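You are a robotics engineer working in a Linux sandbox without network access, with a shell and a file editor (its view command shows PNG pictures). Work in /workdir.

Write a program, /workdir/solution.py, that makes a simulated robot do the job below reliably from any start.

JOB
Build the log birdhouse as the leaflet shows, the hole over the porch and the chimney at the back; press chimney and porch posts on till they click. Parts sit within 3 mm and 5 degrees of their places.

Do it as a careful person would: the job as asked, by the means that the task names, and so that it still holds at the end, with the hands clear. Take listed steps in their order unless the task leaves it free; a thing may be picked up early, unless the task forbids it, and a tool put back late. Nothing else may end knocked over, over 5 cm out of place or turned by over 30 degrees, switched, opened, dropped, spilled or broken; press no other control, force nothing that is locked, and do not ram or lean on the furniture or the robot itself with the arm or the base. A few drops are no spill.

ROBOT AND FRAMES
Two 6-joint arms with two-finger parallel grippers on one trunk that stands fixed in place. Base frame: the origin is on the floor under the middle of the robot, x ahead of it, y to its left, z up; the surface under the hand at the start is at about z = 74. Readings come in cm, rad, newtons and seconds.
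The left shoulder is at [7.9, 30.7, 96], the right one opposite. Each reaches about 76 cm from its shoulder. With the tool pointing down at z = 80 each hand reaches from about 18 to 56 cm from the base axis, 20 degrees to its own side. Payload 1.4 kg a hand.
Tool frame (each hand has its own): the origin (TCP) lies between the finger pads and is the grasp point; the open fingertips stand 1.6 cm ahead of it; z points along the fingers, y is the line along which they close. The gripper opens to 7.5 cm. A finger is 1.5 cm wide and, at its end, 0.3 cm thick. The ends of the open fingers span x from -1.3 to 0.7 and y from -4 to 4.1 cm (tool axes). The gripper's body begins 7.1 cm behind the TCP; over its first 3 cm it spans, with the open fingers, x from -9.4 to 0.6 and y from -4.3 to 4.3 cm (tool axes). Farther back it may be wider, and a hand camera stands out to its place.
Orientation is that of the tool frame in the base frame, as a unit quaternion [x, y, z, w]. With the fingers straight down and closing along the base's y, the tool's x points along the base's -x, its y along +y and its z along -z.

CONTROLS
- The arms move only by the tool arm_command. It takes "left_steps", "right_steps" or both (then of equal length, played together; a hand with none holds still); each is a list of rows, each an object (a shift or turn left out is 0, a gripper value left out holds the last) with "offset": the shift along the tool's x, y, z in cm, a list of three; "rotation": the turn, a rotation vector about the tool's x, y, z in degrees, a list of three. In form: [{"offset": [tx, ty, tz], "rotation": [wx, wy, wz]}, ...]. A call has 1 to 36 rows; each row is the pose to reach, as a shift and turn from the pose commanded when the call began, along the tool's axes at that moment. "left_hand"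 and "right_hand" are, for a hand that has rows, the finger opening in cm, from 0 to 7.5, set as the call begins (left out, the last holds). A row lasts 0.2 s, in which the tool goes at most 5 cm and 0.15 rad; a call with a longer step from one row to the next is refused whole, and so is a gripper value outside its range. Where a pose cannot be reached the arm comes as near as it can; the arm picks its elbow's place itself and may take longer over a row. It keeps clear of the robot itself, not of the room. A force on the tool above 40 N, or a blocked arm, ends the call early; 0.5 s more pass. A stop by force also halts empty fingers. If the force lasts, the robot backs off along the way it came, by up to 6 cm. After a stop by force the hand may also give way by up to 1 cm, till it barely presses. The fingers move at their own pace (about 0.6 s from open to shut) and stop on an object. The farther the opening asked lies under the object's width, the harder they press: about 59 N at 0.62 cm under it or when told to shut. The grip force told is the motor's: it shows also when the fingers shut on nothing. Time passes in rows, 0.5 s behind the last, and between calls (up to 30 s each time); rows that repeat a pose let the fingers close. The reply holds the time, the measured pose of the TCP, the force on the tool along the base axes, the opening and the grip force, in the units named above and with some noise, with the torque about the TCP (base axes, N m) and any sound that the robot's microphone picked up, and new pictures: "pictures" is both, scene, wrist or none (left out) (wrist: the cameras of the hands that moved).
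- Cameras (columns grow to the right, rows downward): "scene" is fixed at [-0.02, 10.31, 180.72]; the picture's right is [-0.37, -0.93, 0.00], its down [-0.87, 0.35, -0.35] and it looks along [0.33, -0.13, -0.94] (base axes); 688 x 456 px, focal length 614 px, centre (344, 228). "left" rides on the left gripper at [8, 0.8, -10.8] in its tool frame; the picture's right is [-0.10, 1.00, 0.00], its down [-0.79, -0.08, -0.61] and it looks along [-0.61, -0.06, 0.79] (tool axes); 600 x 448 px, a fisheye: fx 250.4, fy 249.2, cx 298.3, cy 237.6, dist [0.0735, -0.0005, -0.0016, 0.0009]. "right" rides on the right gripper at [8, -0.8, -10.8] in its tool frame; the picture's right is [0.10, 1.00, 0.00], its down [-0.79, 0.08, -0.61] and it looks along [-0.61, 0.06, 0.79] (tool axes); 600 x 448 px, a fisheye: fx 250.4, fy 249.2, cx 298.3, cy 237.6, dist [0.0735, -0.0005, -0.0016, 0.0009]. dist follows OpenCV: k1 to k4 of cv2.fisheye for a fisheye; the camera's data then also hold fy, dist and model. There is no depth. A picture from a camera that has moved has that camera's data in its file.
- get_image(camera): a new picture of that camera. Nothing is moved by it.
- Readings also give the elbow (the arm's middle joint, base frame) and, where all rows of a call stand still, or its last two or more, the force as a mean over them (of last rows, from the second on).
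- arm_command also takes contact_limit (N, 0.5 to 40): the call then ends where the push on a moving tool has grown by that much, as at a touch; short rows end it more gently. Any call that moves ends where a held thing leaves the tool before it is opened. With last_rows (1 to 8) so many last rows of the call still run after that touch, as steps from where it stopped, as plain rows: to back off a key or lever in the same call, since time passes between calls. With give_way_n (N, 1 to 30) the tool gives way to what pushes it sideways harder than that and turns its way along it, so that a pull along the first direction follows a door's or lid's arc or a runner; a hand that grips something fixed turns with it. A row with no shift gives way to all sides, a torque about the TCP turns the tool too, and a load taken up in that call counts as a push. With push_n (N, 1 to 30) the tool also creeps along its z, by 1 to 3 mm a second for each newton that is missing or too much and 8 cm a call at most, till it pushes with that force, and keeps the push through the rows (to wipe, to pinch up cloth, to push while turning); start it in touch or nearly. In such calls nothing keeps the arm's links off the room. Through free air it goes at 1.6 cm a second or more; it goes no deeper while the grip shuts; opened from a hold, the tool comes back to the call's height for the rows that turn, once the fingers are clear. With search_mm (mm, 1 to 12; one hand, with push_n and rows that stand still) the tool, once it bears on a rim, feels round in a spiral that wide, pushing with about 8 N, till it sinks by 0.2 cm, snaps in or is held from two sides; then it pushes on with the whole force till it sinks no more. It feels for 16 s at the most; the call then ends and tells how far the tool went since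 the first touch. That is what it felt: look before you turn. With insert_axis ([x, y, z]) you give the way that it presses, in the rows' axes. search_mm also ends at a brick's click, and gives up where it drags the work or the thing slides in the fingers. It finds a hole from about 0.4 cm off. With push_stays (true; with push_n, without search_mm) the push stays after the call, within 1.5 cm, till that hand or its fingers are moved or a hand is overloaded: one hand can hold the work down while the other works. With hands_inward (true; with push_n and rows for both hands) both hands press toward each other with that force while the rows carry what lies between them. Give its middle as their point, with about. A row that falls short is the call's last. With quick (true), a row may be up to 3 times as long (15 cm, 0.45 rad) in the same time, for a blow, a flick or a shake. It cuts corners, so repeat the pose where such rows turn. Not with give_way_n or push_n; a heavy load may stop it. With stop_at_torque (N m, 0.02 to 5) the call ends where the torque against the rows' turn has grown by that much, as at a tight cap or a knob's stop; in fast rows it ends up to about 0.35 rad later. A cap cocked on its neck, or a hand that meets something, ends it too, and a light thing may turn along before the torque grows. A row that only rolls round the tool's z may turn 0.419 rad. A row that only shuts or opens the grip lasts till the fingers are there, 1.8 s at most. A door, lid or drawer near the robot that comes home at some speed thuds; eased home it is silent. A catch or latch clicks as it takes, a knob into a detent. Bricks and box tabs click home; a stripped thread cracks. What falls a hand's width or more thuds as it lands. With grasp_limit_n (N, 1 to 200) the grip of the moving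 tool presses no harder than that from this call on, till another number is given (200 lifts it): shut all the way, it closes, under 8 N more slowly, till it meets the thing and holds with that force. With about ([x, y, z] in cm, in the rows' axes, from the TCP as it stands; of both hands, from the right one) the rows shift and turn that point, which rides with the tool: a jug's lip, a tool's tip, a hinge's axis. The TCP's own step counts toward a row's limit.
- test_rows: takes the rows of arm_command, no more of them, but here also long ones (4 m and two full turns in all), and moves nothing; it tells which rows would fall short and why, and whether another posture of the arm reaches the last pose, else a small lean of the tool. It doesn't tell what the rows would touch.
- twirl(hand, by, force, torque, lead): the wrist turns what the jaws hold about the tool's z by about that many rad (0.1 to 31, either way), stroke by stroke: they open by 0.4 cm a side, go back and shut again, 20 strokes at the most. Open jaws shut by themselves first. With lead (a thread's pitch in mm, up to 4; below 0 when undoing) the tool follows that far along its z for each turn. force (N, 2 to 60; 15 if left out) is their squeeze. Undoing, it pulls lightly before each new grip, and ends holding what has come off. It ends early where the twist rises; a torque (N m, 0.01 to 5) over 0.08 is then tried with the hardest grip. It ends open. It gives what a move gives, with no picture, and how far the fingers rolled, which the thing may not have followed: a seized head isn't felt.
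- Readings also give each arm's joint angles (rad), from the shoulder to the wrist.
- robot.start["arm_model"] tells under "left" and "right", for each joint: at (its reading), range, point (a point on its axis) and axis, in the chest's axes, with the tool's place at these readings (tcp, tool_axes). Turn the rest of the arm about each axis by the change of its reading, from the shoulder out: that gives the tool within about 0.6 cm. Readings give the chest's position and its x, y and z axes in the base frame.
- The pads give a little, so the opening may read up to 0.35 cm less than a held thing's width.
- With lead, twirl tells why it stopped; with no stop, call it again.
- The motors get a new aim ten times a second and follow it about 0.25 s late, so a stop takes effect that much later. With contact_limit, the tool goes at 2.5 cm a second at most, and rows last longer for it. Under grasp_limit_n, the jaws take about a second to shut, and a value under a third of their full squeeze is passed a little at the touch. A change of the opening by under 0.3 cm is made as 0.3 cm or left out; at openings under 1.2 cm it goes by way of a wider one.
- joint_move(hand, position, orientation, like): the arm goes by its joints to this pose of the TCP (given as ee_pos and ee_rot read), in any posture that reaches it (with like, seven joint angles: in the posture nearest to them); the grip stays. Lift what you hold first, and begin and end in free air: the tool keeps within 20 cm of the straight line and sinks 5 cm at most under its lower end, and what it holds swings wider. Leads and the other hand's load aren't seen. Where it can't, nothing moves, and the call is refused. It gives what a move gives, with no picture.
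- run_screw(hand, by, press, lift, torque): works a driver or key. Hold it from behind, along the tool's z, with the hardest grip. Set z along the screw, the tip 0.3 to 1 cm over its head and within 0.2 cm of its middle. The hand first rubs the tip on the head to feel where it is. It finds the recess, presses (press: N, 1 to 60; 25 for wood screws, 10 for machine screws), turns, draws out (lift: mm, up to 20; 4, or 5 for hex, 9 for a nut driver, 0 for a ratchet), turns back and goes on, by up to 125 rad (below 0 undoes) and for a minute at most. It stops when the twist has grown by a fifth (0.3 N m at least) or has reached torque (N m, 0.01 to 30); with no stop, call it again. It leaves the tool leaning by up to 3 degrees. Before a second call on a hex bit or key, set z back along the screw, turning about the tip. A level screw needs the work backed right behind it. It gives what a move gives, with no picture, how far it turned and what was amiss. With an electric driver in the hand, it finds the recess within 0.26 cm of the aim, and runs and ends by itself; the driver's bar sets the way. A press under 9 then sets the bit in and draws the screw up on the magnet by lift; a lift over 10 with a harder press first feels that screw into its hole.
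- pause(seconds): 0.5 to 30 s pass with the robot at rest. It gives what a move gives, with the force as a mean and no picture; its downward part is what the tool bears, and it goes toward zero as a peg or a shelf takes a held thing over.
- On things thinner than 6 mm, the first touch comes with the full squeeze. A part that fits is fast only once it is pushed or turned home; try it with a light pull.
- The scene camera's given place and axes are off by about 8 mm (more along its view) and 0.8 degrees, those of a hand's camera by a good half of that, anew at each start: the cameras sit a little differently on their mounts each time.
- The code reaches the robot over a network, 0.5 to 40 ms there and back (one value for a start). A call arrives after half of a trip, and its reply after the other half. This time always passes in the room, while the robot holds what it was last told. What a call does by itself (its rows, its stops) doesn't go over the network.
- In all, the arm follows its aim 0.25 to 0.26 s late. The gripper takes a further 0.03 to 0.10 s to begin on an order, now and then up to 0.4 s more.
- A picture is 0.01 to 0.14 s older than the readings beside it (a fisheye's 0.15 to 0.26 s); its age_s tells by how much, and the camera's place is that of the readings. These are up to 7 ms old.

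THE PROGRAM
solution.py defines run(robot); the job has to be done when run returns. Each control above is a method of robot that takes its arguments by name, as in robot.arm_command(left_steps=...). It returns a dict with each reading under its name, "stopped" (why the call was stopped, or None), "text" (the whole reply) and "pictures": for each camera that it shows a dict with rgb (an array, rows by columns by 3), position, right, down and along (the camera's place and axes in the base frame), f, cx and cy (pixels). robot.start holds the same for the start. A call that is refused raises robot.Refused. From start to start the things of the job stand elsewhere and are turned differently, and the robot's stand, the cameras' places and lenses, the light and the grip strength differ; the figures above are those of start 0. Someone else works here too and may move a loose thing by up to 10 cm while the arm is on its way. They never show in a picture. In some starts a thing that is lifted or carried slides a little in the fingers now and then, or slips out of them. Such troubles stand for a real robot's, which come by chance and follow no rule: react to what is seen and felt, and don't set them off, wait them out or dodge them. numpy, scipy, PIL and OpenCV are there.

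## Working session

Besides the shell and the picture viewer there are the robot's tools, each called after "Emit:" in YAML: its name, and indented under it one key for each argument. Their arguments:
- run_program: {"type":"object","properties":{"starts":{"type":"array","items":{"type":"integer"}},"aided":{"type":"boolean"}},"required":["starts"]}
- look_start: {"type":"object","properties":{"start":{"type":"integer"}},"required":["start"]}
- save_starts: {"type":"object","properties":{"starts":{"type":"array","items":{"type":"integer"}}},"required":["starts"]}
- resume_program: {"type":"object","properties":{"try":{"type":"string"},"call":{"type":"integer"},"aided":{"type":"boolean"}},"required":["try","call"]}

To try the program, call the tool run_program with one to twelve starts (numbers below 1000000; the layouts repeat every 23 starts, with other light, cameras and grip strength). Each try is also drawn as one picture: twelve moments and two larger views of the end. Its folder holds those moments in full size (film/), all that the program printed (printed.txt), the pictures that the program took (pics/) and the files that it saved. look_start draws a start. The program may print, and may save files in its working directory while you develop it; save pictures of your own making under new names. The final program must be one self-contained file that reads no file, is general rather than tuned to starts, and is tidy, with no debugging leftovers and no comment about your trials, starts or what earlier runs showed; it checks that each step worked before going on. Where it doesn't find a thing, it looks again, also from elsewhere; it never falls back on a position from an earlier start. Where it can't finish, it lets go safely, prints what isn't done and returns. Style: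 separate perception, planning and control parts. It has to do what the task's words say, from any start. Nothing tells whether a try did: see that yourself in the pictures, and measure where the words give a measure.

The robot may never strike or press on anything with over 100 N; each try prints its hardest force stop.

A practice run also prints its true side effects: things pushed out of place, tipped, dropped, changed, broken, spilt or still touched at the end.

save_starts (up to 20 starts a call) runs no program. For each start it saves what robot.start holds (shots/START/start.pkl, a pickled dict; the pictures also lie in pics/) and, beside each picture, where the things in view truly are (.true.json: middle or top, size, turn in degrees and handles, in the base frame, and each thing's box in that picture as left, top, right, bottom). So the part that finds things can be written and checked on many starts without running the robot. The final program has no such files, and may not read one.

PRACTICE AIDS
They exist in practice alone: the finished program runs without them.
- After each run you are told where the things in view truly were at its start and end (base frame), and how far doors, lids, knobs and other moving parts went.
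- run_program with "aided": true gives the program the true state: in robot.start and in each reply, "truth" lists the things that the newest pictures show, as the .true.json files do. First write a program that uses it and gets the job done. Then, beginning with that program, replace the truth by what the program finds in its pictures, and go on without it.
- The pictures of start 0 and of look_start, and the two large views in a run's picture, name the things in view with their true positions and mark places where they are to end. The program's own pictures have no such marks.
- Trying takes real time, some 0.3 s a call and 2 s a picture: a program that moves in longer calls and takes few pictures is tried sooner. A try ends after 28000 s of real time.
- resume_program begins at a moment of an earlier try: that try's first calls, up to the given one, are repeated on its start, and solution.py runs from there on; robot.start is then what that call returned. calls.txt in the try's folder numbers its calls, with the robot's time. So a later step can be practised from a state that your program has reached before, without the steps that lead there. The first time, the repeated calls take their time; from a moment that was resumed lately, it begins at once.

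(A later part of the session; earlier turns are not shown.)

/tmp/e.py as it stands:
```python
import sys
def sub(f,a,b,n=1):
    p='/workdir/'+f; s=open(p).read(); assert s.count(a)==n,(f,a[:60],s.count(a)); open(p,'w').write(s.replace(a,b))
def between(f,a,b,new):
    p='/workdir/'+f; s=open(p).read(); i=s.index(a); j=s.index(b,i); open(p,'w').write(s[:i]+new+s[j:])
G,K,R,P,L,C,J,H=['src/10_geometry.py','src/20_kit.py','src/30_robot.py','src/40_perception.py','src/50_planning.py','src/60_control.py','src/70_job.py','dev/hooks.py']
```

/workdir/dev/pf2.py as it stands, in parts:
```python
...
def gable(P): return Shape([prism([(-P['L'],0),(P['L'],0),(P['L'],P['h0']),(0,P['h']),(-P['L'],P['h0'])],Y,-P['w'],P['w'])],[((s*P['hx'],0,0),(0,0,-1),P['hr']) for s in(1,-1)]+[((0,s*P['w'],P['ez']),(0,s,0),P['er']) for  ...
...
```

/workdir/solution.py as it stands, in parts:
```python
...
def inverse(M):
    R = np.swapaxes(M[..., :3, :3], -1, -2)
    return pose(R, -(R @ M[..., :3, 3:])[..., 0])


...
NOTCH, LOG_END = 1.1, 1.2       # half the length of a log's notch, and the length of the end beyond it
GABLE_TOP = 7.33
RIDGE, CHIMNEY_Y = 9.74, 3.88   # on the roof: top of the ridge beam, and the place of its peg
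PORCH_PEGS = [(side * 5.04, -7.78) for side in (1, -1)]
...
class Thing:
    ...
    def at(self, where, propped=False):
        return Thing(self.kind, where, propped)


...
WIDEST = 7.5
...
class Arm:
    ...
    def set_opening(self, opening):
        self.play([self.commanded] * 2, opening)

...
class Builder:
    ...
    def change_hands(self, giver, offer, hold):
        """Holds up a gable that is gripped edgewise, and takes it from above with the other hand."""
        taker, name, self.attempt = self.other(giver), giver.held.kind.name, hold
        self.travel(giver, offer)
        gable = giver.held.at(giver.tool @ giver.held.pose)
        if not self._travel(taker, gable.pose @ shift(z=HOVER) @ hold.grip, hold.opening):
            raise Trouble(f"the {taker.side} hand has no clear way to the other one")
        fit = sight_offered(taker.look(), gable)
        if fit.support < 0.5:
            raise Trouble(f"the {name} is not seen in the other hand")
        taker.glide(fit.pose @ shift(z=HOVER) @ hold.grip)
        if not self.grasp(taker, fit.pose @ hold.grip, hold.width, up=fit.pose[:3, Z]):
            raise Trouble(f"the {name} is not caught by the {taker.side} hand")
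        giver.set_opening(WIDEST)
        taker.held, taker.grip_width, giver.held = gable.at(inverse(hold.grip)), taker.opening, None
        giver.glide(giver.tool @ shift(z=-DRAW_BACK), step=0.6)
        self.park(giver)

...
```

Emit:
resume_program:
  try: "040_start70"
  call: 512

```text
start 70: the program ran to its end; ended at 1021 s after 139 calls; force stops 0; side effects: none; picture: runs/060_start70/film.png
truly, at the start (base frame, cm): birdhouse floor middle [52.0, -2.3, 79.4], turned -96.0 degrees; long plain log middle [35.5, 0.8, 75.0], turned -108.0 degrees; long plain log middle [56.8, 11.8, 75.0], turned 0.0 degrees; short plain log middle [37.8, -16.3, 75.0], turned -10.0 degrees; short plain log middle [38.0, -21.5, 75.0], turned 0.0 degrees; long plain log middle [36.7, 11.1, 75.0], turned 1.0 degrees; long plain log middle [57.5, 15.5, 75.0], turned 0.0 degrees; short green log middle [38.5, -26.7, 75.0], turned -11.0 degrees; short green log middle [52.8, -37.9, 75.0], turned 2.0 degrees; long green log middle [38.2, 16.6, 75.0], turned 12.0 degrees; long green log middle [59.7, 29.3, 75.0], turned -8.0 degrees; short plain log middle [36.3, -32.2, 75.0], turned 7.0 degrees; short plain log middle [37.4, -39.5, 75.0], turned 28.0 degrees; long plain log middle [38.4, 23.7, 75.0], turned -6.0 degrees; long plain log middle [57.1, 22.8, 75.0], turned 1.0 degrees; gable with a hole middle [41.7, 31.2, 77.7], turned -4.0 degrees
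truly, at the end (base frame, cm): birdhouse floor middle [48.6, -3.9, 79.4], turned 158.0 degrees; long plain log middle [46.2, -9.9, 76.6], turned 158.0 degrees; long plain log middle [46.2, -10.0, 82.6], turned -23.0 degrees; short plain log middle [42.6, -4.0, 81.6], turned 67.0 degrees; short plain log middle [42.6, -4.0, 77.6], turned 67.0 degrees; long plain log middle [46.1, -10.0, 78.6], turned -23.0 degrees; long plain log middle [49.3, -2.2, 78.6], turned -23.0 degrees; short green log middle [52.8, -8.2, 79.6], turned 68.0 degrees; short green log middle [42.6, -4.0, 79.6], turned 68.0 degrees; long green log middle [46.1, -10.0, 80.6], turned -23.0 degrees; long green log middle [49.3, -2.2, 80.6], turned -23.0 degrees; short plain log middle [52.8, -8.2, 77.6], turned 68.0 degrees; short plain log middle [52.8, -8.3, 81.6], turned 67.0 degrees; long plain log middle [49.2, -2.2, 82.6], turned -23.0 degrees; long plain log middle [49.3, -2.2, 76.6], turned -23.0 degrees; gable with a hole middle [49.3, -2.2, 87.2], turned 157.0 degrees
Setback: PRACTICE DROP of plain gable at [43.96 26.77 89.83].
The work gets no further.
Not in place: 1 x roof.
Not in place: 1 x chimney.
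Not in place: 2 x porch post.
todo 4 calls 651 cpu 30
```

```bash
cd /workdir; r=$(ls -d runs/*_start70 | tail -1); echo $r; grep -v "look \(left\|right\)\|glide miss" $r/log.txt | cut -c1-200 | sed -n '8,70p'
```

```text
runs/060_start70
[525 819s] TROUBLE Trouble PRACTICE DROP of plain gable at [43.96 26.77 89.83]
[527 821s] STEP 14
[527 821s]  look_at [44.29 24.87 75.  ] (22,)
[529 824s]    cmd left 13 {'left_hand': 7.5} w 7.45 F [-0.5, 0.2, 0.5]  
[532 828s]    cmd left 18 {'left_hand': 7.5} w 7.45 F [1.2, -0.7, -0.7]  
[533 828s]   find  2 views {'plain gable': 1, 'gable with a hole': 1} found 1 doubt [('plain gable', [44.0, 29.0], 0.51), ('plain gable', [44.0, 29.0], 0.51), ('plain gable', [77.0, -16.0], 0.49)] 7.3
[533 828s]  look_at [ 75.65 -17.54  75.  ] (22,)
[537 845s]    cmd right 22 {'right_hand': 7.5} w 7.49 F [0.7, 0.4, -0.2]  
[538 845s]   find ['PROPPED'] 3 views {'plain gable': 1} found 1 doubt [] 9.6s
[538 845s] STEP 14
[538 845s]  pick plain gable left [44.3 28.7] up 0.2 pitch 20 w7.3/9.0 c0.1
[542 863s]    cmd left 13 {'left_hand': 7.5} w 7.45 F [0.9, -0.1, 0.2]  
[543 863s]    part gable with a hole sup 0.96/169 [-0.04  0.01  0.34  0.5  -0.1  -0.16] 0.0s
[543 863s]    part plain gable sup 0.93/173 [-0.11 -0.03 -0.13 -0.1   0.4  -0.15] 0.0s
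[543 863s]    house sup 0.96/169 [-0.04  0.01  0.35  0.32 -0.06 -0.13] 0.0s
[549 872s]    cmd left 2 {'left_hand': 0.0} w 7.22 F [1.1, 0.6, 3.0]  
[550 874s] STEP 14
[551 874s]    held sup 0.92/150 [-0.09  0.06  0.18  0.34  0.35  0.09] 0.0s
[551 874s]  change_hands
[556 887s]    cmd right 14 {'right_hand': 3.6} w 3.59 F [-0.2, -0.6, -0.7]  
[557 887s]    offered sup 0.90/84 [ 0.08 -0.43  0.43  0.39 -1.11 -0.26] 0.0s
[562 893s]    cmd right 2 {'right_hand': 0.0} w 1.5 F [-0.1, -0.5, 1.3]  
[563 894s]    cmd left 2 {'left_hand': 7.5} w 7.5 F [-0.5, 0.9, 0.8]  
[566 904s] STEP 14
[567 904s]    held sup 0.88/34 [0.13 0.05 0.11 0.23 1.96 0.38] 0.0s
[567 904s]  insert 14 right [ 45.6 -10. ] up 1.0 pitch 52 w1.6/3.3 c0.4
[570 909s]    held sup 0.86/32 [-0.08 -0.01  0.06  0.03  0.06 -0.29] 0.1s
[570 909s]    house sup 0.80/883 [ 0.07 -0.08  0.09 -0.09  0.21  0.25] 0.5s
[573 912s]    held sup 0.92/32 [ 0.01  0.   -0.02  0.03  0.27 -0.31] 0.0s
[573 912s]    house sup 0.79/814 [-0.03  0.1   0.05 -0.1   0.17  0.13] 0.5s
[576 915s]      settle 3 [ 0.04  0.01 -0.04  0.11 -0.16 -0.01]
[578 918s]    held sup 0.92/32 [-0.04  0.01  0.04  0.12 -0.3   0.33] 0.0s
[578 918s]    house sup 0.77/767 [-0.04  0.02  0.06 -0.13  0.28 -0.08] 0.4s
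[578 918s]    misfit [0.06 0.37]
[580 920s]    cmd right 2 {'right_hand': 3.3200000000000003} w 3.3 F [0.8, 0.2, -0.1]  
[582 922s]    house sup 0.78/816 [ 0.04  0.01  0.08 -0.41  0.22 -0.16] 0.4s
[582 922s]    SEAT 14 sup 0.91/84 [] [-0.03  0.1   0.15 -0.1   0.46 -0.17]
[582 922s]    misfit [0.06 0.04]
[582 922s] STEP 15
[582 922s]  pick gable with a hole left [41.8 35.7] up 0.0 pitch 20 w7.3/9.0 c0.1
[586 930s]    cmd left 12 {'left_hand': 7.5} w 7.5 F [0.2, 0.1, -0.2]  
[587 930s]    part gable with a hole sup 0.98/200 [-0.05  0.03  0.41 -0.1   0.06 -0.22] 0.0s
[593 939s]    cmd left 2 {'left_hand': 0.0} w 7.22 F [-1.4, 0.3, 1.0]  
[594 941s] STEP 15
[595 941s]    held sup 0.98/177 [-0.13  0.05 -0.05 -0.    0.48  0.08] 0.0s
[595 941s]  change_hands
[599 953s]    cmd right 17 {'right_hand': 3.6} w 3.6 F [-0.8, -0.1, -0.4]  
[600 953s]    offered sup 0.93/84 [ 0.14 -0.58  0.16 -1.51 -0.31 -0.33] 0.0s
[605 959s]    cmd right 2 {'right_hand': 0.0} w 1.5 F [0.1, -1.0, 0.9]  
[606 960s]    cmd left 2 {'left_hand': 7.5} w 7.5 F [-1.2, 0.3, 0.3]  
[609 970s] STEP 15
[610 970s]    held sup 0.76/30 [-0.04  0.04 -0.1   0.2  -0.15  0.35] 0.3s
[610 970s]  insert 15 right [48.9 -2.2] up 1.0 pitch 55 w1.6/3.3 c0.5
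[613 977s]    held sup 0.87/32 [-0.04 -0.04  0.11 -0.12 -0.19 -0.21] 0.1s
[613 977s]    house sup 0.74/853 [ 0.04  0.02 -0.   -0.07 -0.07  0.3 ] 0.5s
[616 980s]    held sup 0.78/32 [ 0.09 -0.01 -0.15 -0.05  1.01 -0.22] 0.1s
[616 980s]    house sup 0.73/869 [-0.01  0.04  0.   -0.   -0.03  0.14] 0.5s
[618 983s]      settle 2 [-0.01  0.03 -0.01 -0.1  -0.24 -0.01]
[620 985s]    held sup 0.81/30 [-0.12 -0.    0.18  0.02 -0.81  0.14] 0.1s
[620 985s]    house sup 0.73/812 [ 0.06 -0.24 -0.17 -0.03  0.21 -0.21] 0.5s
[620 985s]    misfit [0.26 1.8 ]
[622 988s]    held sup 0.84/30 [ 0.03  0.02 -0.01  0.12 -0.01  0.16] 0.1s
[622 988s]    house sup 0.76/829 [ 0.08  0.13  0.06  0.03 -0.07 -0.03] 0.5s
```

```bash
cd /tmp && cat > p.py <<'EOF'
from e import *
sub(J,'''        giver.set_opening(WIDEST)
        taker.held, taker.grip_width, giver.held = gable.at(inverse(hold.grip)), taker.opening, None
''','''        taker.held, taker.grip_width, giver.held = gable.at(inverse(hold.grip)), taker.opening, None
        giver.set_opening(WIDEST)
''')
sub(K,"GABLE_TOP = 7.33\n","GABLE_TOP = 7.33                # height of a gable's apex over its base\n")
EOF
python3 p.py; cd /workdir; awk 'length>120{print FILENAME": "FNR}' src/*.py; ./build final; python3 -m pyflakes solution.py 2>/dev/null | head; grep -n -i "practice\|debug\|TODO \|trial" solution.py; rm -rf /tmp/src_v13; cp -r src /tmp/src_v13; cp solution.py /tmp/solution_final_v3.py
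```

```text
3134 solution.py
1244:    trial, scores = Thing(FRONT_GABLE, gable.pose), []
1247:            fit = Fit([view], [trial], others, NEARBY, FINE)
```

Emit:
run_program:
  starts: [106,107,108,109,110,111]

```text
start 106: the program ran to its end; ended at 1032 s after 687 calls; force stops 0; side effects: none; picture: runs/061_start106/film.png
truly, at the start (base frame, cm): birdhouse floor middle [48.3, -1.2, 79.4], turned -90.0 degrees; long plain log middle [35.2, 10.6, 75.0], turned 3.0 degrees; long plain log middle [52.5, 10.5, 75.0], turned 0.0 degrees; short plain log middle [32.5, -1.6, 75.0], turned 122.0 degrees; short plain log middle [36.2, -15.1, 75.0], turned 5.0 degrees; long plain log middle [35.1, 15.3, 75.0], turned 4.0 degrees; long plain log middle [58.3, 15.2, 75.0], turned 6.0 degrees; short green log middle [35.8, -25.5, 75.0], turned 180.0 degrees; short green log middle [33.5, -41.6, 75.0], turned 175.0 degrees; long green log middle [31.7, 19.9, 75.0], turned 2.0 degrees; long green log middle [57.8, 24.7, 75.0], turned -5.0 degrees; short plain log middle [31.3, -30.1, 75.0], turned -6.0 degrees; short plain log middle [35.1, -34.8, 75.0], turned 3.0 degrees; long plain log middle [32.0, 26.5, 75.0], turned -15.0 degrees; long plain log middle [53.7, 19.9, 75.0], turned -2.0 degrees; gable with a hole middle [40.6, 36.3, 77.7], turned -13.0 degrees
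truly, at the end (base frame, cm): birdhouse floor middle [47.4, -1.4, 79.4], turned -68.0 degrees; long plain log middle [45.7, -2.1, 78.6], turned -69.0 degrees; long plain log middle [45.7, -2.0, 76.6], turned -68.0 degrees; short plain log middle [47.7, 4.6, 77.6], turned -158.0 degrees; short plain log middle [51.6, -5.6, 77.6], turned 22.0 degrees; long plain log middle [53.6, 1.1, 78.6], turned -69.0 degrees; short green log middle [51.6, -5.6, 79.6], turned -158.0 degrees; short green log middle [47.6, 4.6, 79.6], turned -158.0 degrees; long green log middle [45.7, -2.1, 80.6], turned -68.0 degrees; long green log middle [53.5, 1.1, 80.6], turned -68.0 degrees; short plain log middle [47.7, 4.7, 81.6], turned 22.0 degrees; short plain log middle [51.6, -5.6, 81.6], turned 22.0 degrees; long plain log middle [45.7, -2.0, 82.6], turned -69.0 degrees; long plain log middle [53.5, 1.1, 76.6], turned -69.0 degrees; gable with a hole middle [45.7, -2.1, 87.2], turned -68.0 degrees; birdhouse roof middle [49.7, -0.5, 88.7], turned -68.0 degrees
The birdhouse is built.

start 107: the program ran to its end; ended at 1215 s after 797 calls; force stops 0; side effects: none; picture: runs/061_start107/film.png
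truly, at the start (base frame, cm): birdhouse floor middle [55.0, 2.8, 79.4], turned -90.0 degrees; long plain log middle [45.2, 15.7, 75.0], turned 6.0 degrees; long plain log middle [62.4, 14.8, 75.0], turned 3.0 degrees; short plain log middle [48.7, -11.2, 75.0], turned -6.0 degrees; short plain log middle [45.2, -17.6, 75.0], turned 2.0 degrees; long plain log middle [44.8, 21.3, 75.0], turned 2.0 degrees; long plain log middle [62.5, 20.5, 75.0], turned 0.0 degrees; short green log middle [40.8, -22.0, 75.0], turned 1.0 degrees; short green log middle [40.6, -38.1, 75.0], turned -14.0 degrees; long green log middle [44.5, 26.2, 75.0], turned 1.0 degrees; long green log middle [62.5, 30.5, 75.0], turned 0.0 degrees; short plain log middle [46.4, -26.8, 75.0], turned -1.0 degrees; short plain log middle [46.0, -31.6, 75.0], turned 173.0 degrees; long plain log middle [44.5, 30.5, 75.0], turned 0.0 degrees; long plain log middle [62.5, 25.5, 75.0], turned 0.0 degrees; gable with a hole middle [44.5, 34.9, 77.7], turned 4.0 degrees
truly, at the end (base frame, cm): birdhouse floor middle [47.2, 1.2, 79.4], turned -78.0 degrees; long plain log middle [45.4, 0.8, 76.6], turned -78.0 degrees; short plain log middle [48.5, 7.1, 77.6], turned 12.0 degrees; short plain log middle [48.5, 7.2, 81.6], turned 12.0 degrees; long plain log middle [53.6, 2.7, 76.6], turned -79.0 degrees; long plain log middle [45.5, 0.8, 78.6], turned -78.0 degrees; short green log middle [48.4, 7.2, 79.6], turned 12.0 degrees; short green log middle [50.7, -3.6, 79.6], turned 12.0 degrees; long green log middle [53.6, 2.6, 80.6], turned -78.0 degrees; long green log middle [45.5, 0.9, 80.6], turned -78.0 degrees; short plain log middle [50.7, -3.6, 77.6], turned 12.0 degrees; short plain log middle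 [50.7, -3.7, 81.6], turned -168.0 degrees; long plain log middle [45.4, 0.9, 82.6], turned -78.0 degrees; long plain log middle [53.6, 2.6, 78.6], turned -78.0 degrees; gable with a hole middle [45.4, 0.9, 87.2], turned -78.0 degrees; birdhouse roof middle [49.4, 1.8, 88.7], turned -78.0 degrees
Setback: the house does not look as expected.
The birdhouse is built.

start 108: the program ran to its end; ended at 1192 s after 779 calls; force stops 0; side effects: none; picture: runs/061_start108/film.png
truly, at the start (base frame, cm): birdhouse floor middle [60.0, -14.0, 79.4], turned -76.0 degrees; long plain log middle [44.1, 0.5, 75.0], turned -1.0 degrees; long plain log middle [61.8, 0.9, 75.0], turned -1.0 degrees; short plain log middle [40.5, -20.6, 75.0], turned 111.0 degrees; short plain log middle [46.1, -31.6, 75.0], turned -6.0 degrees; long plain log middle [42.1, 4.9, 75.0], turned 2.0 degrees; long plain log middle [62.4, 5.3, 75.0], turned -1.0 degrees; short green log middle [44.0, -38.3, 75.0], turned 9.0 degrees; short green log middle [48.8, -52.9, 75.0], turned -1.0 degrees; long green log middle [43.2, 11.2, 75.0], turned -6.0 degrees; long green log middle [72.2, 17.0, 75.0], turned -14.0 degrees; short plain log middle [39.8, -43.1, 75.0], turned 2.0 degrees; short plain log middle [45.8, -48.0, 75.0], turned 5.0 degrees; long plain log middle [44.6, 16.2, 75.0], turned 4.0 degrees; long plain log middle [62.6, 10.3, 75.0], turned 3.0 degrees; gable with a hole middle [49.6, 22.2, 77.7], turned -1.0 degrees
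truly, at the end (base frame, cm): birdhouse floor middle [44.9, -12.3, 79.4], turned -76.0 degrees; long plain log middle [51.3, -10.7, 76.6], turned 104.0 degrees; long plain log middle [51.3, -10.7, 82.6], turned -76.0 degrees; short plain log middle [45.8, -6.4, 81.6], turned -166.0 degrees; short plain log middle [48.5, -17.0, 77.6], turned 14.0 degrees; long plain log middle [43.1, -12.7, 76.6], turned 104.0 degrees; long plain log middle [43.2, -12.7, 82.6], turned -76.0 degrees; short green log middle [48.4, -17.1, 79.6], turned 14.0 degrees; short green log middle [45.9, -6.3, 79.6], turned 14.0 degrees; long green log middle [51.3, -10.7, 80.6], turned -77.0 degrees; long green log middle [43.1, -12.7, 80.6], turned -76.0 degrees; short plain log middle [48.5, -17.0, 81.6], turned 14.0 degrees; short plain log middle [45.9, -6.3, 77.6], turned 14.0 degrees; long plain log middle [43.1, -12.7, 78.6], turned -76.0 degrees; long plain log middle [51.2, -10.7, 78.6], turned -76.0 degrees; gable with a hole middle [43.1, -12.7, 87.2], turned -76.0 degrees
Setback: the right arm stopped: stopped in row 6 (right hand): the held thing left the tool; the commanded pose is now the measured one.
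The birdhouse is built.

start 109: the program ran to its end; ended at 1106 s after 737 calls; force stops 0; side effects: none; picture: runs/061_start109/film.png
truly, at the start (base frame, cm): birdhouse floor middle [48.5, -6.3, 79.4], turned -87.0 degrees; long plain log middle [34.4, 10.2, 75.0], turned -1.0 degrees; long plain log middle [56.2, 7.9, 75.0], turned 19.0 degrees; short plain log middle [29.7, -11.4, 75.0], turned 128.0 degrees; short plain log middle [30.8, -21.4, 75.0], turned 13.0 degrees; long plain log middle [32.1, 15.3, 75.0], turned -7.0 degrees; long plain log middle [52.2, 14.4, 75.0], turned -3.0 degrees; short green log middle [32.2, -27.8, 75.0], turned -2.0 degrees; short green log middle [33.3, -42.4, 75.0], turned 20.0 degrees; long green log middle [32.3, 20.8, 75.0], turned -7.0 degrees; long green log middle [52.9, 24.9, 75.0], turned 5.0 degrees; short plain log middle [33.0, -31.5, 75.0], turned 0.0 degrees; short plain log middle [31.5, -35.7, 75.0], turned 3.0 degrees; long plain log middle [33.4, 26.2, 75.0], turned -2.0 degrees; long plain log middle [52.5, 20.5, 75.0], turned 0.0 degrees; gable with a hole middle [35.9, 30.7, 77.7], turned -3.0 degrees
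truly, at the end (base frame, cm): birdhouse floor middle [44.1, -9.1, 79.4], turned -54.0 degrees; long plain log middle [49.4, -5.2, 78.6], turned -53.0 degrees; short plain log middle [42.7, -3.3, 81.6], turned 36.0 degrees; short plain log middle [42.7, -3.2, 77.6], turned 36.0 degrees; long plain log middle [42.6, -10.2, 78.6], turned -53.0 degrees; long plain log middle [42.6, -10.1, 76.6], turned -54.0 degrees; short green log middle [49.3, -12.1, 79.6], turned 36.0 degrees; short green log middle [42.8, -3.2, 79.6], turned 36.0 degrees; long green log middle [42.6, -10.2, 80.6], turned -53.0 degrees; long green log middle [49.3, -5.1, 80.6], turned -54.0 degrees; short plain log middle [49.3, -12.1, 77.6], turned 36.0 degrees; short plain log middle [49.3, -12.1, 81.6], turned 37.0 degrees; long plain log middle [42.6, -10.2, 82.6], turned -54.0 degrees; long plain log middle [49.3, -5.1, 76.6], turned -54.0 degrees; gable with a hole middle [42.6, -10.2, 87.2], turned -54.0 degrees; birdhouse roof middle [46.0, -7.7, 88.7], turned -54.0 degrees
Setback: the house does not look as expected.
The birdhouse is built.

start 110: the program ran to its end; ended at 1146 s after 773 calls; force stops 0; side effects: none; picture: runs/061_start110/film.png
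truly, at the start (base frame, cm): birdhouse floor middle [54.3, -13.2, 79.4], turned -9.0 degrees; long plain log middle [35.1, -6.6, 75.0], turned -128.0 degrees; long plain log middle [55.3, 0.5, 75.0], turned 1.0 degrees; short plain log middle [35.8, -23.4, 75.0], turned 23.0 degrees; short plain log middle [34.0, -31.4, 75.0], turned -4.0 degrees; long plain log middle [31.8, 4.0, 75.0], turned -3.0 degrees; long plain log middle [54.2, 5.5, 75.0], turned -5.0 degrees; short green log middle [33.9, -36.8, 75.0], turned -5.0 degrees; short green log middle [32.3, -52.1, 75.0], turned 2.0 degrees; long green log middle [33.2, 10.4, 75.0], turned -177.0 degrees; long green log middle [54.8, 15.5, 75.0], turned 4.0 degrees; short plain log middle [32.2, -42.0, 75.0], turned -5.0 degrees; short plain log middle [31.3, -47.5, 75.0], turned 0.0 degrees; long plain log middle [34.3, 17.4, 75.0], turned -2.0 degrees; long plain log middle [57.3, 10.6, 75.0], turned 3.0 degrees; gable with a hole middle [34.6, 21.9, 77.7], turned 5.0 degrees
truly, at the end (base frame, cm): birdhouse floor middle [48.6, -9.2, 79.4], turned -32.0 degrees; long plain log middle [47.7, -10.7, 76.6], turned 148.0 degrees; long plain log middle [52.2, -3.6, 82.6], turned -32.0 degrees; short plain log middle [54.6, -10.1, 77.6], turned 57.0 degrees; short plain log middle [45.2, -4.2, 77.6], turned 58.0 degrees; long plain log middle [47.7, -10.7, 78.6], turned -33.0 degrees; short green log middle [54.6, -10.2, 79.6], turned 58.0 degrees; short green log middle [45.3, -4.2, 79.6], turned 58.0 degrees; long green log middle [47.7, -10.8, 80.6], turned 148.0 degrees; long green log middle [52.2, -3.7, 80.6], turned -32.0 degrees; short plain log middle [54.6, -10.2, 81.6], turned 58.0 degrees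; short plain log middle [45.3, -4.3, 81.6], turned 58.0 degrees; long plain log middle [47.7, -10.7, 82.6], turned -32.0 degrees; long plain log middle [52.2, -3.7, 76.6], turned -33.0 degrees; gable with a hole middle [47.7, -10.7, 87.2], turned -33.0 degrees; birdhouse roof middle [49.9, -7.2, 88.7], turned -32.0 degrees
Setback: the house does not look as expected.
The birdhouse is built.

start 111: the program ran to its end; ended at 1035 s after 699 calls; force stops 0; side effects: none; picture: runs/061_start111/film.png
truly, at the start (base frame, cm): birdhouse floor middle [53.5, -3.0, 79.4], turned 12.0 degrees; long plain log middle [29.0, 9.8, 75.0], turned -66.0 degrees; long plain log middle [45.6, 11.7, 75.0], turned 0.0 degrees; short plain log middle [29.2, -6.9, 75.0], turned -61.0 degrees; short plain log middle [35.2, -17.3, 75.0], turned -1.0 degrees; long plain log middle [32.3, 21.5, 75.0], turned -2.0 degrees; long plain log middle [56.4, 20.3, 75.0], turned 11.0 degrees; short green log middle [37.0, -21.8, 75.0], turned -6.0 degrees; short green log middle [36.2, -37.5, 75.0], turned 7.0 degrees; long green log middle [35.3, 26.0, 75.0], turned 0.0 degrees; long green log middle [57.3, 30.7, 75.0], turned -2.0 degrees; short plain log middle [30.4, -27.7, 75.0], turned 0.0 degrees; short plain log middle [31.0, -31.3, 75.0], turned -1.0 degrees; long plain log middle [34.5, 30.5, 75.0], turned 0.0 degrees; long plain log middle [52.5, 25.5, 75.0], turned 0.0 degrees; gable with a hole middle [37.4, 34.4, 77.7], turned 3.0 degrees
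truly, at the end (base frame, cm): birdhouse floor middle [46.4, -4.2, 79.4], turned -47.0 degrees; long plain log middle [45.1, -5.5, 78.6], turned -48.0 degrees; long plain log middle [45.1, -5.5, 76.6], turned -47.0 degrees; short plain log middle [44.5, 1.4, 81.6], turned -137.0 degrees; short plain log middle [51.9, -6.7, 77.6], turned 43.0 degrees; long plain log middle [51.3, 0.2, 82.6], turned -48.0 degrees; long plain log middle [51.2, 0.3, 78.6], turned -48.0 degrees; short green log middle [51.9, -6.7, 79.6], turned 43.0 degrees; short green log middle [44.5, 1.4, 79.6], turned 43.0 degrees; long green log middle [45.1, -5.5, 80.6], turned -47.0 degrees; long green log middle [51.3, 0.3, 80.6], turned -47.0 degrees; short plain log middle [51.9, -6.7, 81.6], turned 43.0 degrees; short plain log middle [44.5, 1.5, 77.6], turned 42.0 degrees; long plain log middle [45.1, -5.4, 82.6], turned -47.0 degrees; long plain log middle [51.3, 0.2, 76.6], turned -47.0 degrees; gable with a hole middle [45.0, -5.4, 87.2], turned -47.0 degrees
Setback: a roof is not where it was.
The birdhouse is built.
```

```bash
cd /workdir && diff solution.py /tmp/solution_final_v3.py && echo same; ./py finals.py 061_start106 47.4 -1.4 -68 061_start107 47.2 1.2 -78 061_start108 44.9 -12.3 -76 061_start109 44.1 -9.1 -54 061_start110 48.6 -9.2 -32 061_start111 46.4 -4.2 -47; ls
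```

```text
same
build
dev
pics
py
runs
shots
show
solution.py
src
start0
```

View /tmp/m1.png

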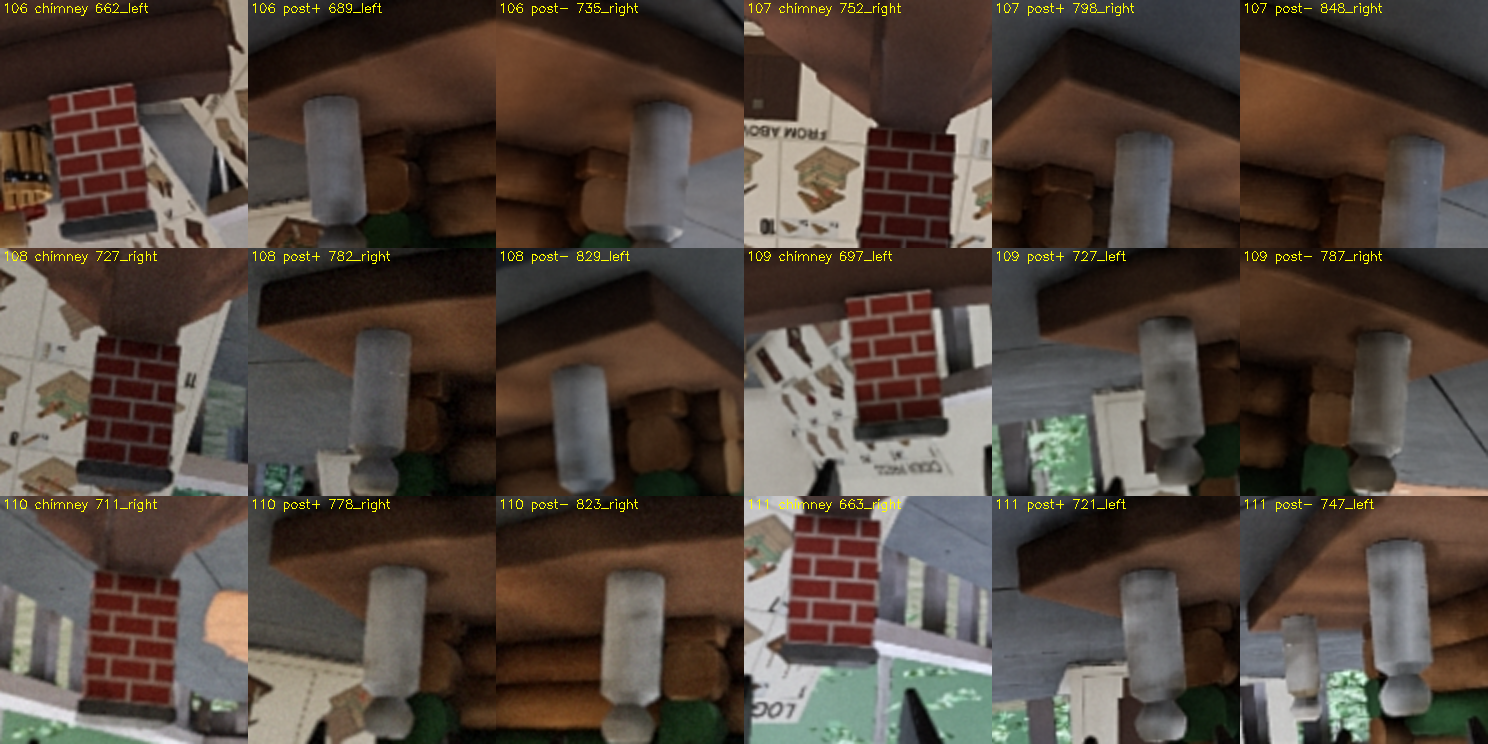

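```bash
cd /workdir && cat dev/finals.py; ls runs | tail -12; ls runs/061_start108 | head -20
```

```text
# usage: finals.py RUN x y yaw [RUN x y yaw ...]: crops of chimney and posts from the last close wrist pictures
import sys, glob, json, cv2, numpy as np
a=sys.argv[1:]; rows=[]
def proj(c,p):
    d=np.array(p)-c['position']; l=np.array([d@np.array(c[k]) for k in('right','down','along')])
    r=np.hypot(l[0],l[1]); t=np.arctan2(r,l[2]); k=c['dist']; td=t*(1+k[0]*t**2+k[1]*t**4+k[2]*t**6+k[3]*t**8)
    return np.array([c['cx']+c['f']*td*l[0]/r, c['cy']+c['fy']*td*l[1]/r]), np.linalg.norm(d)
for i in range(0,len(a),4):
    run=a[i]; x,y,w=map(float,a[i+1:i+4]); w=np.radians(w); R=np.array([[np.cos(w),-np.sin(w)],[np.sin(w),np.cos(w)]])
    fs=sorted(glob.glob(f'/workdir/runs/{run}/pics/*_*t.json'),key=lambda f:int(f.split('/')[-1].split('_')[0]))
    tiles=[]
    for name,p in (('chimney',(0,6.28,74+9.18+9.74+1.2)),('post+',(5.04,-7.78,77.0)),('post-',(-5.04,-7.78,77.0))):
        P=np.r_[R@p[:2]+(x,y),p[2]]
        for f in fs[::-1]:
            c=json.load(open(f)); px,d=proj(c,P)
            if d<20 and abs(px[0]-300)<75 and 75<px[1]<330:
                im=cv2.imread(f[:-4]+'png'); u,v=int(px[0]),int(px[1])
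                t=cv2.resize(im[v-62:v+62,u-62:u+62],(248,248),interpolation=cv2.INTER_CUBIC)
                cv2.putText(t,f"{run[-3:]} {name} {f.split('/')[-1][:-5]}",(2,12),0,0.42,(0,255,255),1); tiles.append(t); break
        else: tiles.append(np.zeros((248,248,3),np.uint8))
    rows.append(np.hstack(tiles))
if len(rows)%2: rows.append(rows[0]*0)
cv2.imwrite('/tmp/m1.png',np.vstack([np.hstack(rows[i:i+2]) for i in range(0,len(rows),2)]))
055_start70
056_start70
057_start70
058_start70
059_start70
060_start70
061_start106
061_start107
061_start108
061_start109
061_start110
061_start111
calls.txt
film
film.png
pics
printed.txt
solution.py
```

Emit:
run_program:
  starts: [112,113,114,115,116,117]

```text
start 112: the program ran to its end; ended at 1321 s after 919 calls; force stops 0; side effects: none; picture: runs/062_start112/film.png
truly, at the start (base frame, cm): birdhouse floor middle [48.8, -3.9, 79.4], turned -89.0 degrees; long plain log middle [38.3, 8.8, 75.0], turned 7.0 degrees; long plain log middle [63.4, -1.0, 75.0], turned -83.0 degrees; short plain log middle [37.2, -17.3, 75.0], turned -2.0 degrees; short plain log middle [39.4, -22.6, 75.0], turned -3.0 degrees; long plain log middle [40.0, 15.6, 75.0], turned 3.0 degrees; long plain log middle [57.6, 13.9, 75.0], turned -2.0 degrees; short green log middle [38.0, -26.5, 75.0], turned 0.0 degrees; short green log middle [41.5, -41.2, 75.0], turned 2.0 degrees; long green log middle [38.1, 21.4, 75.0], turned -4.0 degrees; long green log middle [63.6, 27.9, 75.0], turned -5.0 degrees; short plain log middle [37.3, -31.1, 75.0], turned 5.0 degrees; short plain log middle [39.2, -35.7, 75.0], turned 1.0 degrees; long plain log middle [40.6, 26.5, 75.0], turned 0.0 degrees; long plain log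 middle [55.2, 20.4, 75.0], turned 2.0 degrees; gable with a hole middle [43.2, 32.6, 77.7], turned -7.0 degrees
truly, at the end (base frame, cm): birdhouse floor middle [44.2, -1.5, 79.4], turned -67.0 degrees; long plain log middle [50.3, 1.0, 76.6], turned -66.0 degrees; long plain log middle [42.6, -2.3, 82.6], turned -67.0 degrees; short plain log middle [44.2, 4.5, 81.6], turned 24.0 degrees; short plain log middle [44.2, 4.4, 77.6], turned 24.0 degrees; long plain log middle [42.5, -2.3, 78.6], turned -67.0 degrees; short green log middle [48.5, -5.7, 79.6], turned 24.0 degrees; short green log middle [44.2, 4.5, 79.6], turned 24.0 degrees; long green log middle [42.5, -2.2, 80.6], turned -67.0 degrees; short plain log middle [48.5, -5.7, 81.6], turned 24.0 degrees; short plain log middle [48.6, -5.6, 77.6], turned 23.0 degrees; long plain log middle [42.6, -2.2, 76.6], turned -66.0 degrees; long plain log middle [50.3, 1.0, 78.6], turned -66.0 degrees; gable with a hole middle [42.4, -2.2, 87.2], turned -67.0 degrees; birdhouse roof middle [46.2, -0.6, 88.7], turned -67.0 degrees; porch post middle [39.0, -9.2, 78.0], turned 172.0 degrees
Setback: a long plain log is not where it was.
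Setback: a long plain log is not where it was.
Setback: the roof did not stay where it was put.
Setback: the left arm stopped: stopped in row 6 (left hand): the held thing left the tool; the commanded pose is now the measured one.
The birdhouse is built.

start 113: the program ran to its end; ended at 1411 s after 911 calls; force stops 0; side effects: none; picture: runs/062_start113/film.png
truly, at the start (base frame, cm): birdhouse floor middle [55.2, -2.8, 79.4], turned -101.0 degrees; long plain log middle [38.4, 10.8, 75.0], turned 0.0 degrees; long plain log middle [58.9, 10.5, 75.0], turned -180.0 degrees; short plain log middle [38.6, -8.8, 75.0], turned -103.0 degrees; short plain log middle [44.5, -18.0, 75.0], turned -1.0 degrees; long plain log middle [37.5, 15.1, 75.0], turned -6.0 degrees; long plain log middle [59.1, 14.7, 75.0], turned 4.0 degrees; short green log middle [47.2, -24.3, 75.0], turned 1.0 degrees; short green log middle [35.4, -44.4, 75.0], turned 26.0 degrees; long green log middle [36.8, 20.9, 75.0], turned -9.0 degrees; long green log middle [57.0, 24.7, 75.0], turned -4.0 degrees; short plain log middle [39.0, -31.0, 75.0], turned -14.0 degrees; short plain log middle [37.0, -36.9, 75.0], turned 3.0 degrees; long plain log middle [35.0, 27.4, 75.0], turned 177.0 degrees; long plain log middle [57.8, 19.4, 75.0], turned 2.0 degrees; gable with a hole middle [36.6, 31.7, 77.7], turned -2.0 degrees
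truly, at the end (base frame, cm): birdhouse floor middle [44.9, -4.8, 79.4], turned -66.0 degrees; long plain log middle [51.0, -2.1, 78.6], turned -66.0 degrees; short plain log middle [45.0, 1.3, 81.6], turned -156.0 degrees; short plain log middle [49.3, -8.8, 77.6], turned 24.0 degrees; long plain log middle [43.2, -5.5, 76.6], turned -66.0 degrees; long plain log middle [43.3, -5.5, 78.6], turned -67.0 degrees; short green log middle [49.3, -8.8, 79.6], turned 24.0 degrees; short green log middle [44.9, 1.2, 79.6], turned 24.0 degrees; long green log middle [43.3, -5.5, 80.6], turned -66.0 degrees; long green log middle [50.9, -2.1, 80.6], turned -67.0 degrees; short plain log middle [44.9, 1.3, 77.6], turned 24.0 degrees; short plain log middle [49.4, -8.8, 81.6], turned 24.0 degrees; long plain log middle [43.3, -5.5, 82.6], turned 113.0 degrees; long plain log middle [51.0, -2.1, 76.6], turned -66.0 degrees; gable with a hole middle [43.2, -5.5, 87.2], turned -66.0 degrees; birdhouse roof middle [47.0, -3.9, 88.7], turned -66.0 degrees
Setback: a roof is not where it was.
Setback: the gable with a hole does not go on.
Setback: the chimney lies otherwise than planned for.
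The birdhouse is built.

start 114: the program ran to its end; ended at 1154 s after 771 calls; force stops 0; side effects: none; picture: runs/062_start114/film.png
truly, at the start (base frame, cm): birdhouse floor middle [48.9, -6.6, 79.4], turned -88.0 degrees; long plain log middle [39.3, 5.8, 75.0], turned 1.0 degrees; long plain log middle [62.8, -8.6, 75.0], turned 94.0 degrees; short plain log middle [36.8, -21.1, 75.0], turned -165.0 degrees; short plain log middle [35.8, -27.0, 75.0], turned 5.0 degrees; long plain log middle [38.0, 10.7, 75.0], turned -3.0 degrees; long plain log middle [61.4, 9.6, 75.0], turned -4.0 degrees; short green log middle [39.7, -31.8, 75.0], turned 7.0 degrees; short green log middle [42.9, -46.8, 75.0], turned -4.0 degrees; long green log middle [37.7, 15.6, 75.0], turned 4.0 degrees; long green log middle [57.5, 20.5, 75.0], turned 0.0 degrees; short plain log middle [37.4, -36.7, 75.0], turned -2.0 degrees; short plain log middle [41.6, -40.9, 75.0], turned -2.0 degrees; long plain log middle [39.1, 22.0, 75.0], turned 0.0 degrees; long plain log middle [61.4, 15.1, 75.0], turned -10.0 degrees; gable with a hole middle [43.2, 27.0, 77.7], turned 7.0 degrees
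truly, at the end (base frame, cm): birdhouse floor middle [45.2, -5.3, 79.4], turned -79.0 degrees; long plain log middle [51.7, -4.0, 76.6], turned 101.0 degrees; long plain log middle [43.4, -5.7, 82.6], turned 101.0 degrees; short plain log middle [46.4, 0.6, 77.6], turned -169.0 degrees; short plain log middle [46.4, 0.6, 81.6], turned 12.0 degrees; long plain log middle [43.4, -5.6, 76.6], turned -79.0 degrees; long plain log middle [51.7, -4.0, 82.6], turned -79.0 degrees; short green log middle [48.6, -10.2, 79.6], turned 11.0 degrees; short green log middle [46.4, 0.6, 79.6], turned 11.0 degrees; long green log middle [43.4, -5.7, 80.6], turned -78.0 degrees; long green log middle [51.6, -4.0, 80.6], turned -79.0 degrees; short plain log middle [48.6, -10.2, 81.6], turned 12.0 degrees; short plain log middle [48.6, -10.3, 77.6], turned 11.0 degrees; long plain log middle [43.4, -5.7, 78.6], turned -79.0 degrees; long plain log middle [51.6, -4.0, 78.6], turned -79.0 degrees; gable with a hole middle [43.3, -5.7, 87.2], turned -78.0 degrees
Setback: the right hand has no clear way back.
The birdhouse is built.

start 115: the program ran to its end; ended at 1364 s after 908 calls; force stops 0; side effects: none; picture: runs/062_start115/film.png
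truly, at the start (base frame, cm): birdhouse floor middle [41.3, -11.7, 79.4], turned -179.0 degrees; long plain log middle [27.5, 1.8, 75.0], turned 7.0 degrees; long plain log middle [46.9, 6.0, 75.0], turned -5.0 degrees; short plain log middle [24.7, -11.3, 75.0], turned -136.0 degrees; short plain log middle [31.8, -26.4, 75.0], turned -9.0 degrees; long plain log middle [28.5, 8.9, 75.0], turned 5.0 degrees; long plain log middle [47.1, 10.5, 75.0], turned -1.0 degrees; short green log middle [27.2, -32.1, 75.0], turned 7.0 degrees; short green log middle [33.6, -45.7, 75.0], turned -5.0 degrees; long green log middle [29.4, 14.7, 75.0], turned 6.0 degrees; long green log middle [47.0, 20.0, 75.0], turned -6.0 degrees; short plain log middle [30.2, -37.2, 75.0], turned 0.0 degrees; short plain log middle [29.7, -40.7, 75.0], turned 1.0 degrees; long plain log middle [28.0, 20.5, 75.0], turned -3.0 degrees; long plain log middle [47.5, 14.7, 75.0], turned -1.0 degrees; gable with a hole middle [26.7, 25.4, 77.7], turned 7.0 degrees
truly, at the end (base frame, cm): birdhouse floor middle [44.3, -9.6, 79.4], turned 143.0 degrees; long plain log middle [45.4, -8.2, 78.6], turned 143.0 degrees; long plain log middle [40.3, -14.9, 78.6], turned -37.0 degrees; short plain log middle [47.2, -14.8, 81.6], turned -127.0 degrees; short plain log middle [38.4, -8.2, 77.6], turned 53.0 degrees; long plain log middle [40.4, -14.8, 82.6], turned -37.0 degrees; long plain log middle [45.4, -8.1, 76.6], turned -37.0 degrees; short green log middle [47.3, -14.8, 79.6], turned 53.0 degrees; short green log middle [38.5, -8.2, 79.6], turned 53.0 degrees; long green log middle [45.4, -8.1, 80.6], turned -37.0 degrees; long green log middle [40.3, -14.9, 80.6], turned -37.0 degrees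; short plain log middle [38.5, -8.2, 81.6], turned 53.0 degrees; short plain log middle [47.3, -14.9, 77.6], turned 53.0 degrees; long plain log middle [45.4, -8.2, 82.6], turned 143.0 degrees; long plain log middle [40.3, -14.9, 76.6], turned -37.0 degrees; gable with a hole middle [45.4, -8.2, 87.2], turned -37.0 degrees
Setback: the left arm stopped: stopped in row 10 (left hand): the held thing left the tool; the commanded pose is now the measured one.
Setback: the left arm stopped: stopped in row 6 (left hand): the held thing left the tool; the commanded pose is now the measured one.
Setback: the right arm stopped: stopped in row 4 (right hand): the held thing left the tool; the commanded pose is now the measured one.
Setback: the porch post does not click and needs a new grip.
Setback: the porch post does not click and needs a new grip.
The birdhouse is built.

start 116: the program ran to its end; ended at 1242 s after 849 calls; force stops 0; side effects: none; picture: runs/062_start116/film.png
truly, at the start (base frame, cm): birdhouse floor middle [52.0, -2.3, 79.4], turned -96.0 degrees; long plain log middle [35.5, 0.8, 75.0], turned -108.0 degrees; long plain log middle [56.8, 11.8, 75.0], turned 0.0 degrees; short plain log middle [37.8, -16.3, 75.0], turned -10.0 degrees; short plain log middle [38.0, -21.5, 75.0], turned 0.0 degrees; long plain log middle [36.7, 11.1, 75.0], turned 1.0 degrees; long plain log middle [57.5, 15.5, 75.0], turned 0.0 degrees; short green log middle [38.5, -26.7, 75.0], turned -11.0 degrees; short green log middle [52.8, -37.9, 75.0], turned 2.0 degrees; long green log middle [38.2, 16.6, 75.0], turned 12.0 degrees; long green log middle [59.7, 29.3, 75.0], turned -8.0 degrees; short plain log middle [36.3, -32.2, 75.0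], turned 7.0 degrees; short plain log middle [37.4, -39.5, 75.0], turned 28.0 degrees; long plain log middle [38.4, 23.7, 75.0], turned -6.0 degrees; long plain log middle [57.1, 22.8, 75.0], turned 1.0 degrees; gable with a hole middle [41.7, 31.2, 77.7], turned -4.0 degrees
truly, at the end (base frame, cm): birdhouse floor middle [46.9, -1.8, 79.4], turned -62.0 degrees; long plain log middle [45.3, -2.7, 76.6], turned -62.0 degrees; long plain log middle [45.4, -2.7, 82.6], turned -62.0 degrees; short plain log middle [51.6, -5.5, 81.6], turned 28.0 degrees; short plain log middle [51.6, -5.5, 77.6], turned 29.0 degrees; long plain log middle [52.7, 1.4, 82.6], turned -62.0 degrees; short green log middle [46.4, 4.1, 79.6], turned 28.0 degrees; short green log middle [51.6, -5.5, 79.6], turned 29.0 degrees; long green log middle [45.3, -2.7, 80.6], turned -62.0 degrees; long green log middle [52.7, 1.3, 80.6], turned -61.0 degrees; short plain log middle [46.4, 4.1, 77.6], turned 28.0 degrees; short plain log middle [46.5, 4.2, 81.6], turned 28.0 degrees; long plain log middle [45.4, -2.7, 78.6], turned -62.0 degrees; gable with a hole middle [45.3, -2.7, 87.2], turned -62.0 degrees; birdhouse roof middle [49.0, -0.8, 88.7], turned -62.0 degrees; porch post middle [42.4, -9.9, 78.0], turned -159.0 degrees
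Setback: the short green log lies otherwise than planned for.
Setback: the left arm stopped: stopped in row 5 (left hand): the held thing left the tool; the commanded pose is now the measured one.
Setback: the left arm stopped: stopped in row 4 (left hand): the held thing left the tool; the commanded pose is now the measured one.
Setback: the left arm stopped: stopped in row 6 (left hand): the held thing left the tool; the commanded pose is now the measured one.
Setback: the right arm stopped: stopped in row 8 (right hand): the held thing left the tool; the commanded pose is now the measured one.
Setback: the right hand has no clear way.
The birdhouse is built.

start 117: the program ran to its end; ended at 1188 s after 809 calls; force stops 0; side effects: none; picture: runs/062_start117/film.png
truly, at the start (base frame, cm): birdhouse floor middle [46.9, -12.0, 79.4], turned -89.0 degrees; long plain log middle [30.0, -0.3, 75.0], turned -91.0 degrees; long plain log middle [55.4, 0.8, 75.0], turned -6.0 degrees; short plain log middle [37.2, -24.9, 75.0], turned -177.0 degrees; short plain log middle [31.0, -29.2, 75.0], turned 2.0 degrees; long plain log middle [23.4, -0.6, 75.0], turned -91.0 degrees; long plain log middle [51.6, 6.0, 75.0], turned -1.0 degrees; short green log middle [33.5, -34.9, 75.0], turned 11.0 degrees; short green log middle [32.9, -53.3, 75.0], turned 14.0 degrees; long green log middle [31.8, 10.4, 75.0], turned 0.0 degrees; long green log middle [58.7, 17.2, 75.0], turned 8.0 degrees; short plain log middle [35.3, -41.4, 75.0], turned -12.0 degrees; short plain log middle [34.5, -47.7, 75.0], turned -1.0 degrees; long plain log middle [32.6, 14.6, 75.0], turned 2.0 degrees; long plain log middle [57.0, 11.1, 75.0], turned -11.0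 degrees; gable with a hole middle [38.4, 20.4, 77.7], turned 5.0 degrees
truly, at the end (base frame, cm): birdhouse floor middle [43.9, -11.3, 79.4], turned -79.0 degrees; long plain log middle [42.1, -11.8, 76.6], turned -78.0 degrees; long plain log middle [42.2, -11.8, 82.6], turned -79.0 degrees; short plain log middle [47.3, -16.3, 77.6], turned -168.0 degrees; short plain log middle [45.2, -5.5, 81.6], turned 11.0 degrees; long plain log middle [50.4, -10.0, 76.6], turned -79.0 degrees; long plain log middle [50.4, -10.1, 82.6], turned -79.0 degrees; short green log middle [47.3, -16.2, 79.6], turned 12.0 degrees; short green log middle [45.2, -5.5, 79.6], turned 11.0 degrees; long green log middle [50.3, -10.1, 80.6], turned 101.0 degrees; long green log middle [42.1, -11.7, 80.6], turned -79.0 degrees; short plain log middle [45.1, -5.5, 77.6], turned 11.0 degrees; short plain log middle [47.3, -16.3, 81.6], turned 11.0 degrees; long plain log middle [50.4, -10.1, 78.6], turned 101.0 degrees; long plain log middle [42.2, -11.7, 78.6], turned -79.0 degrees; gable with a hole middle [42.1, -11.8, 87.2], turned -79.0 degrees
Setback: the porch post has slid too far in the hand.
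The birdhouse is built.
```

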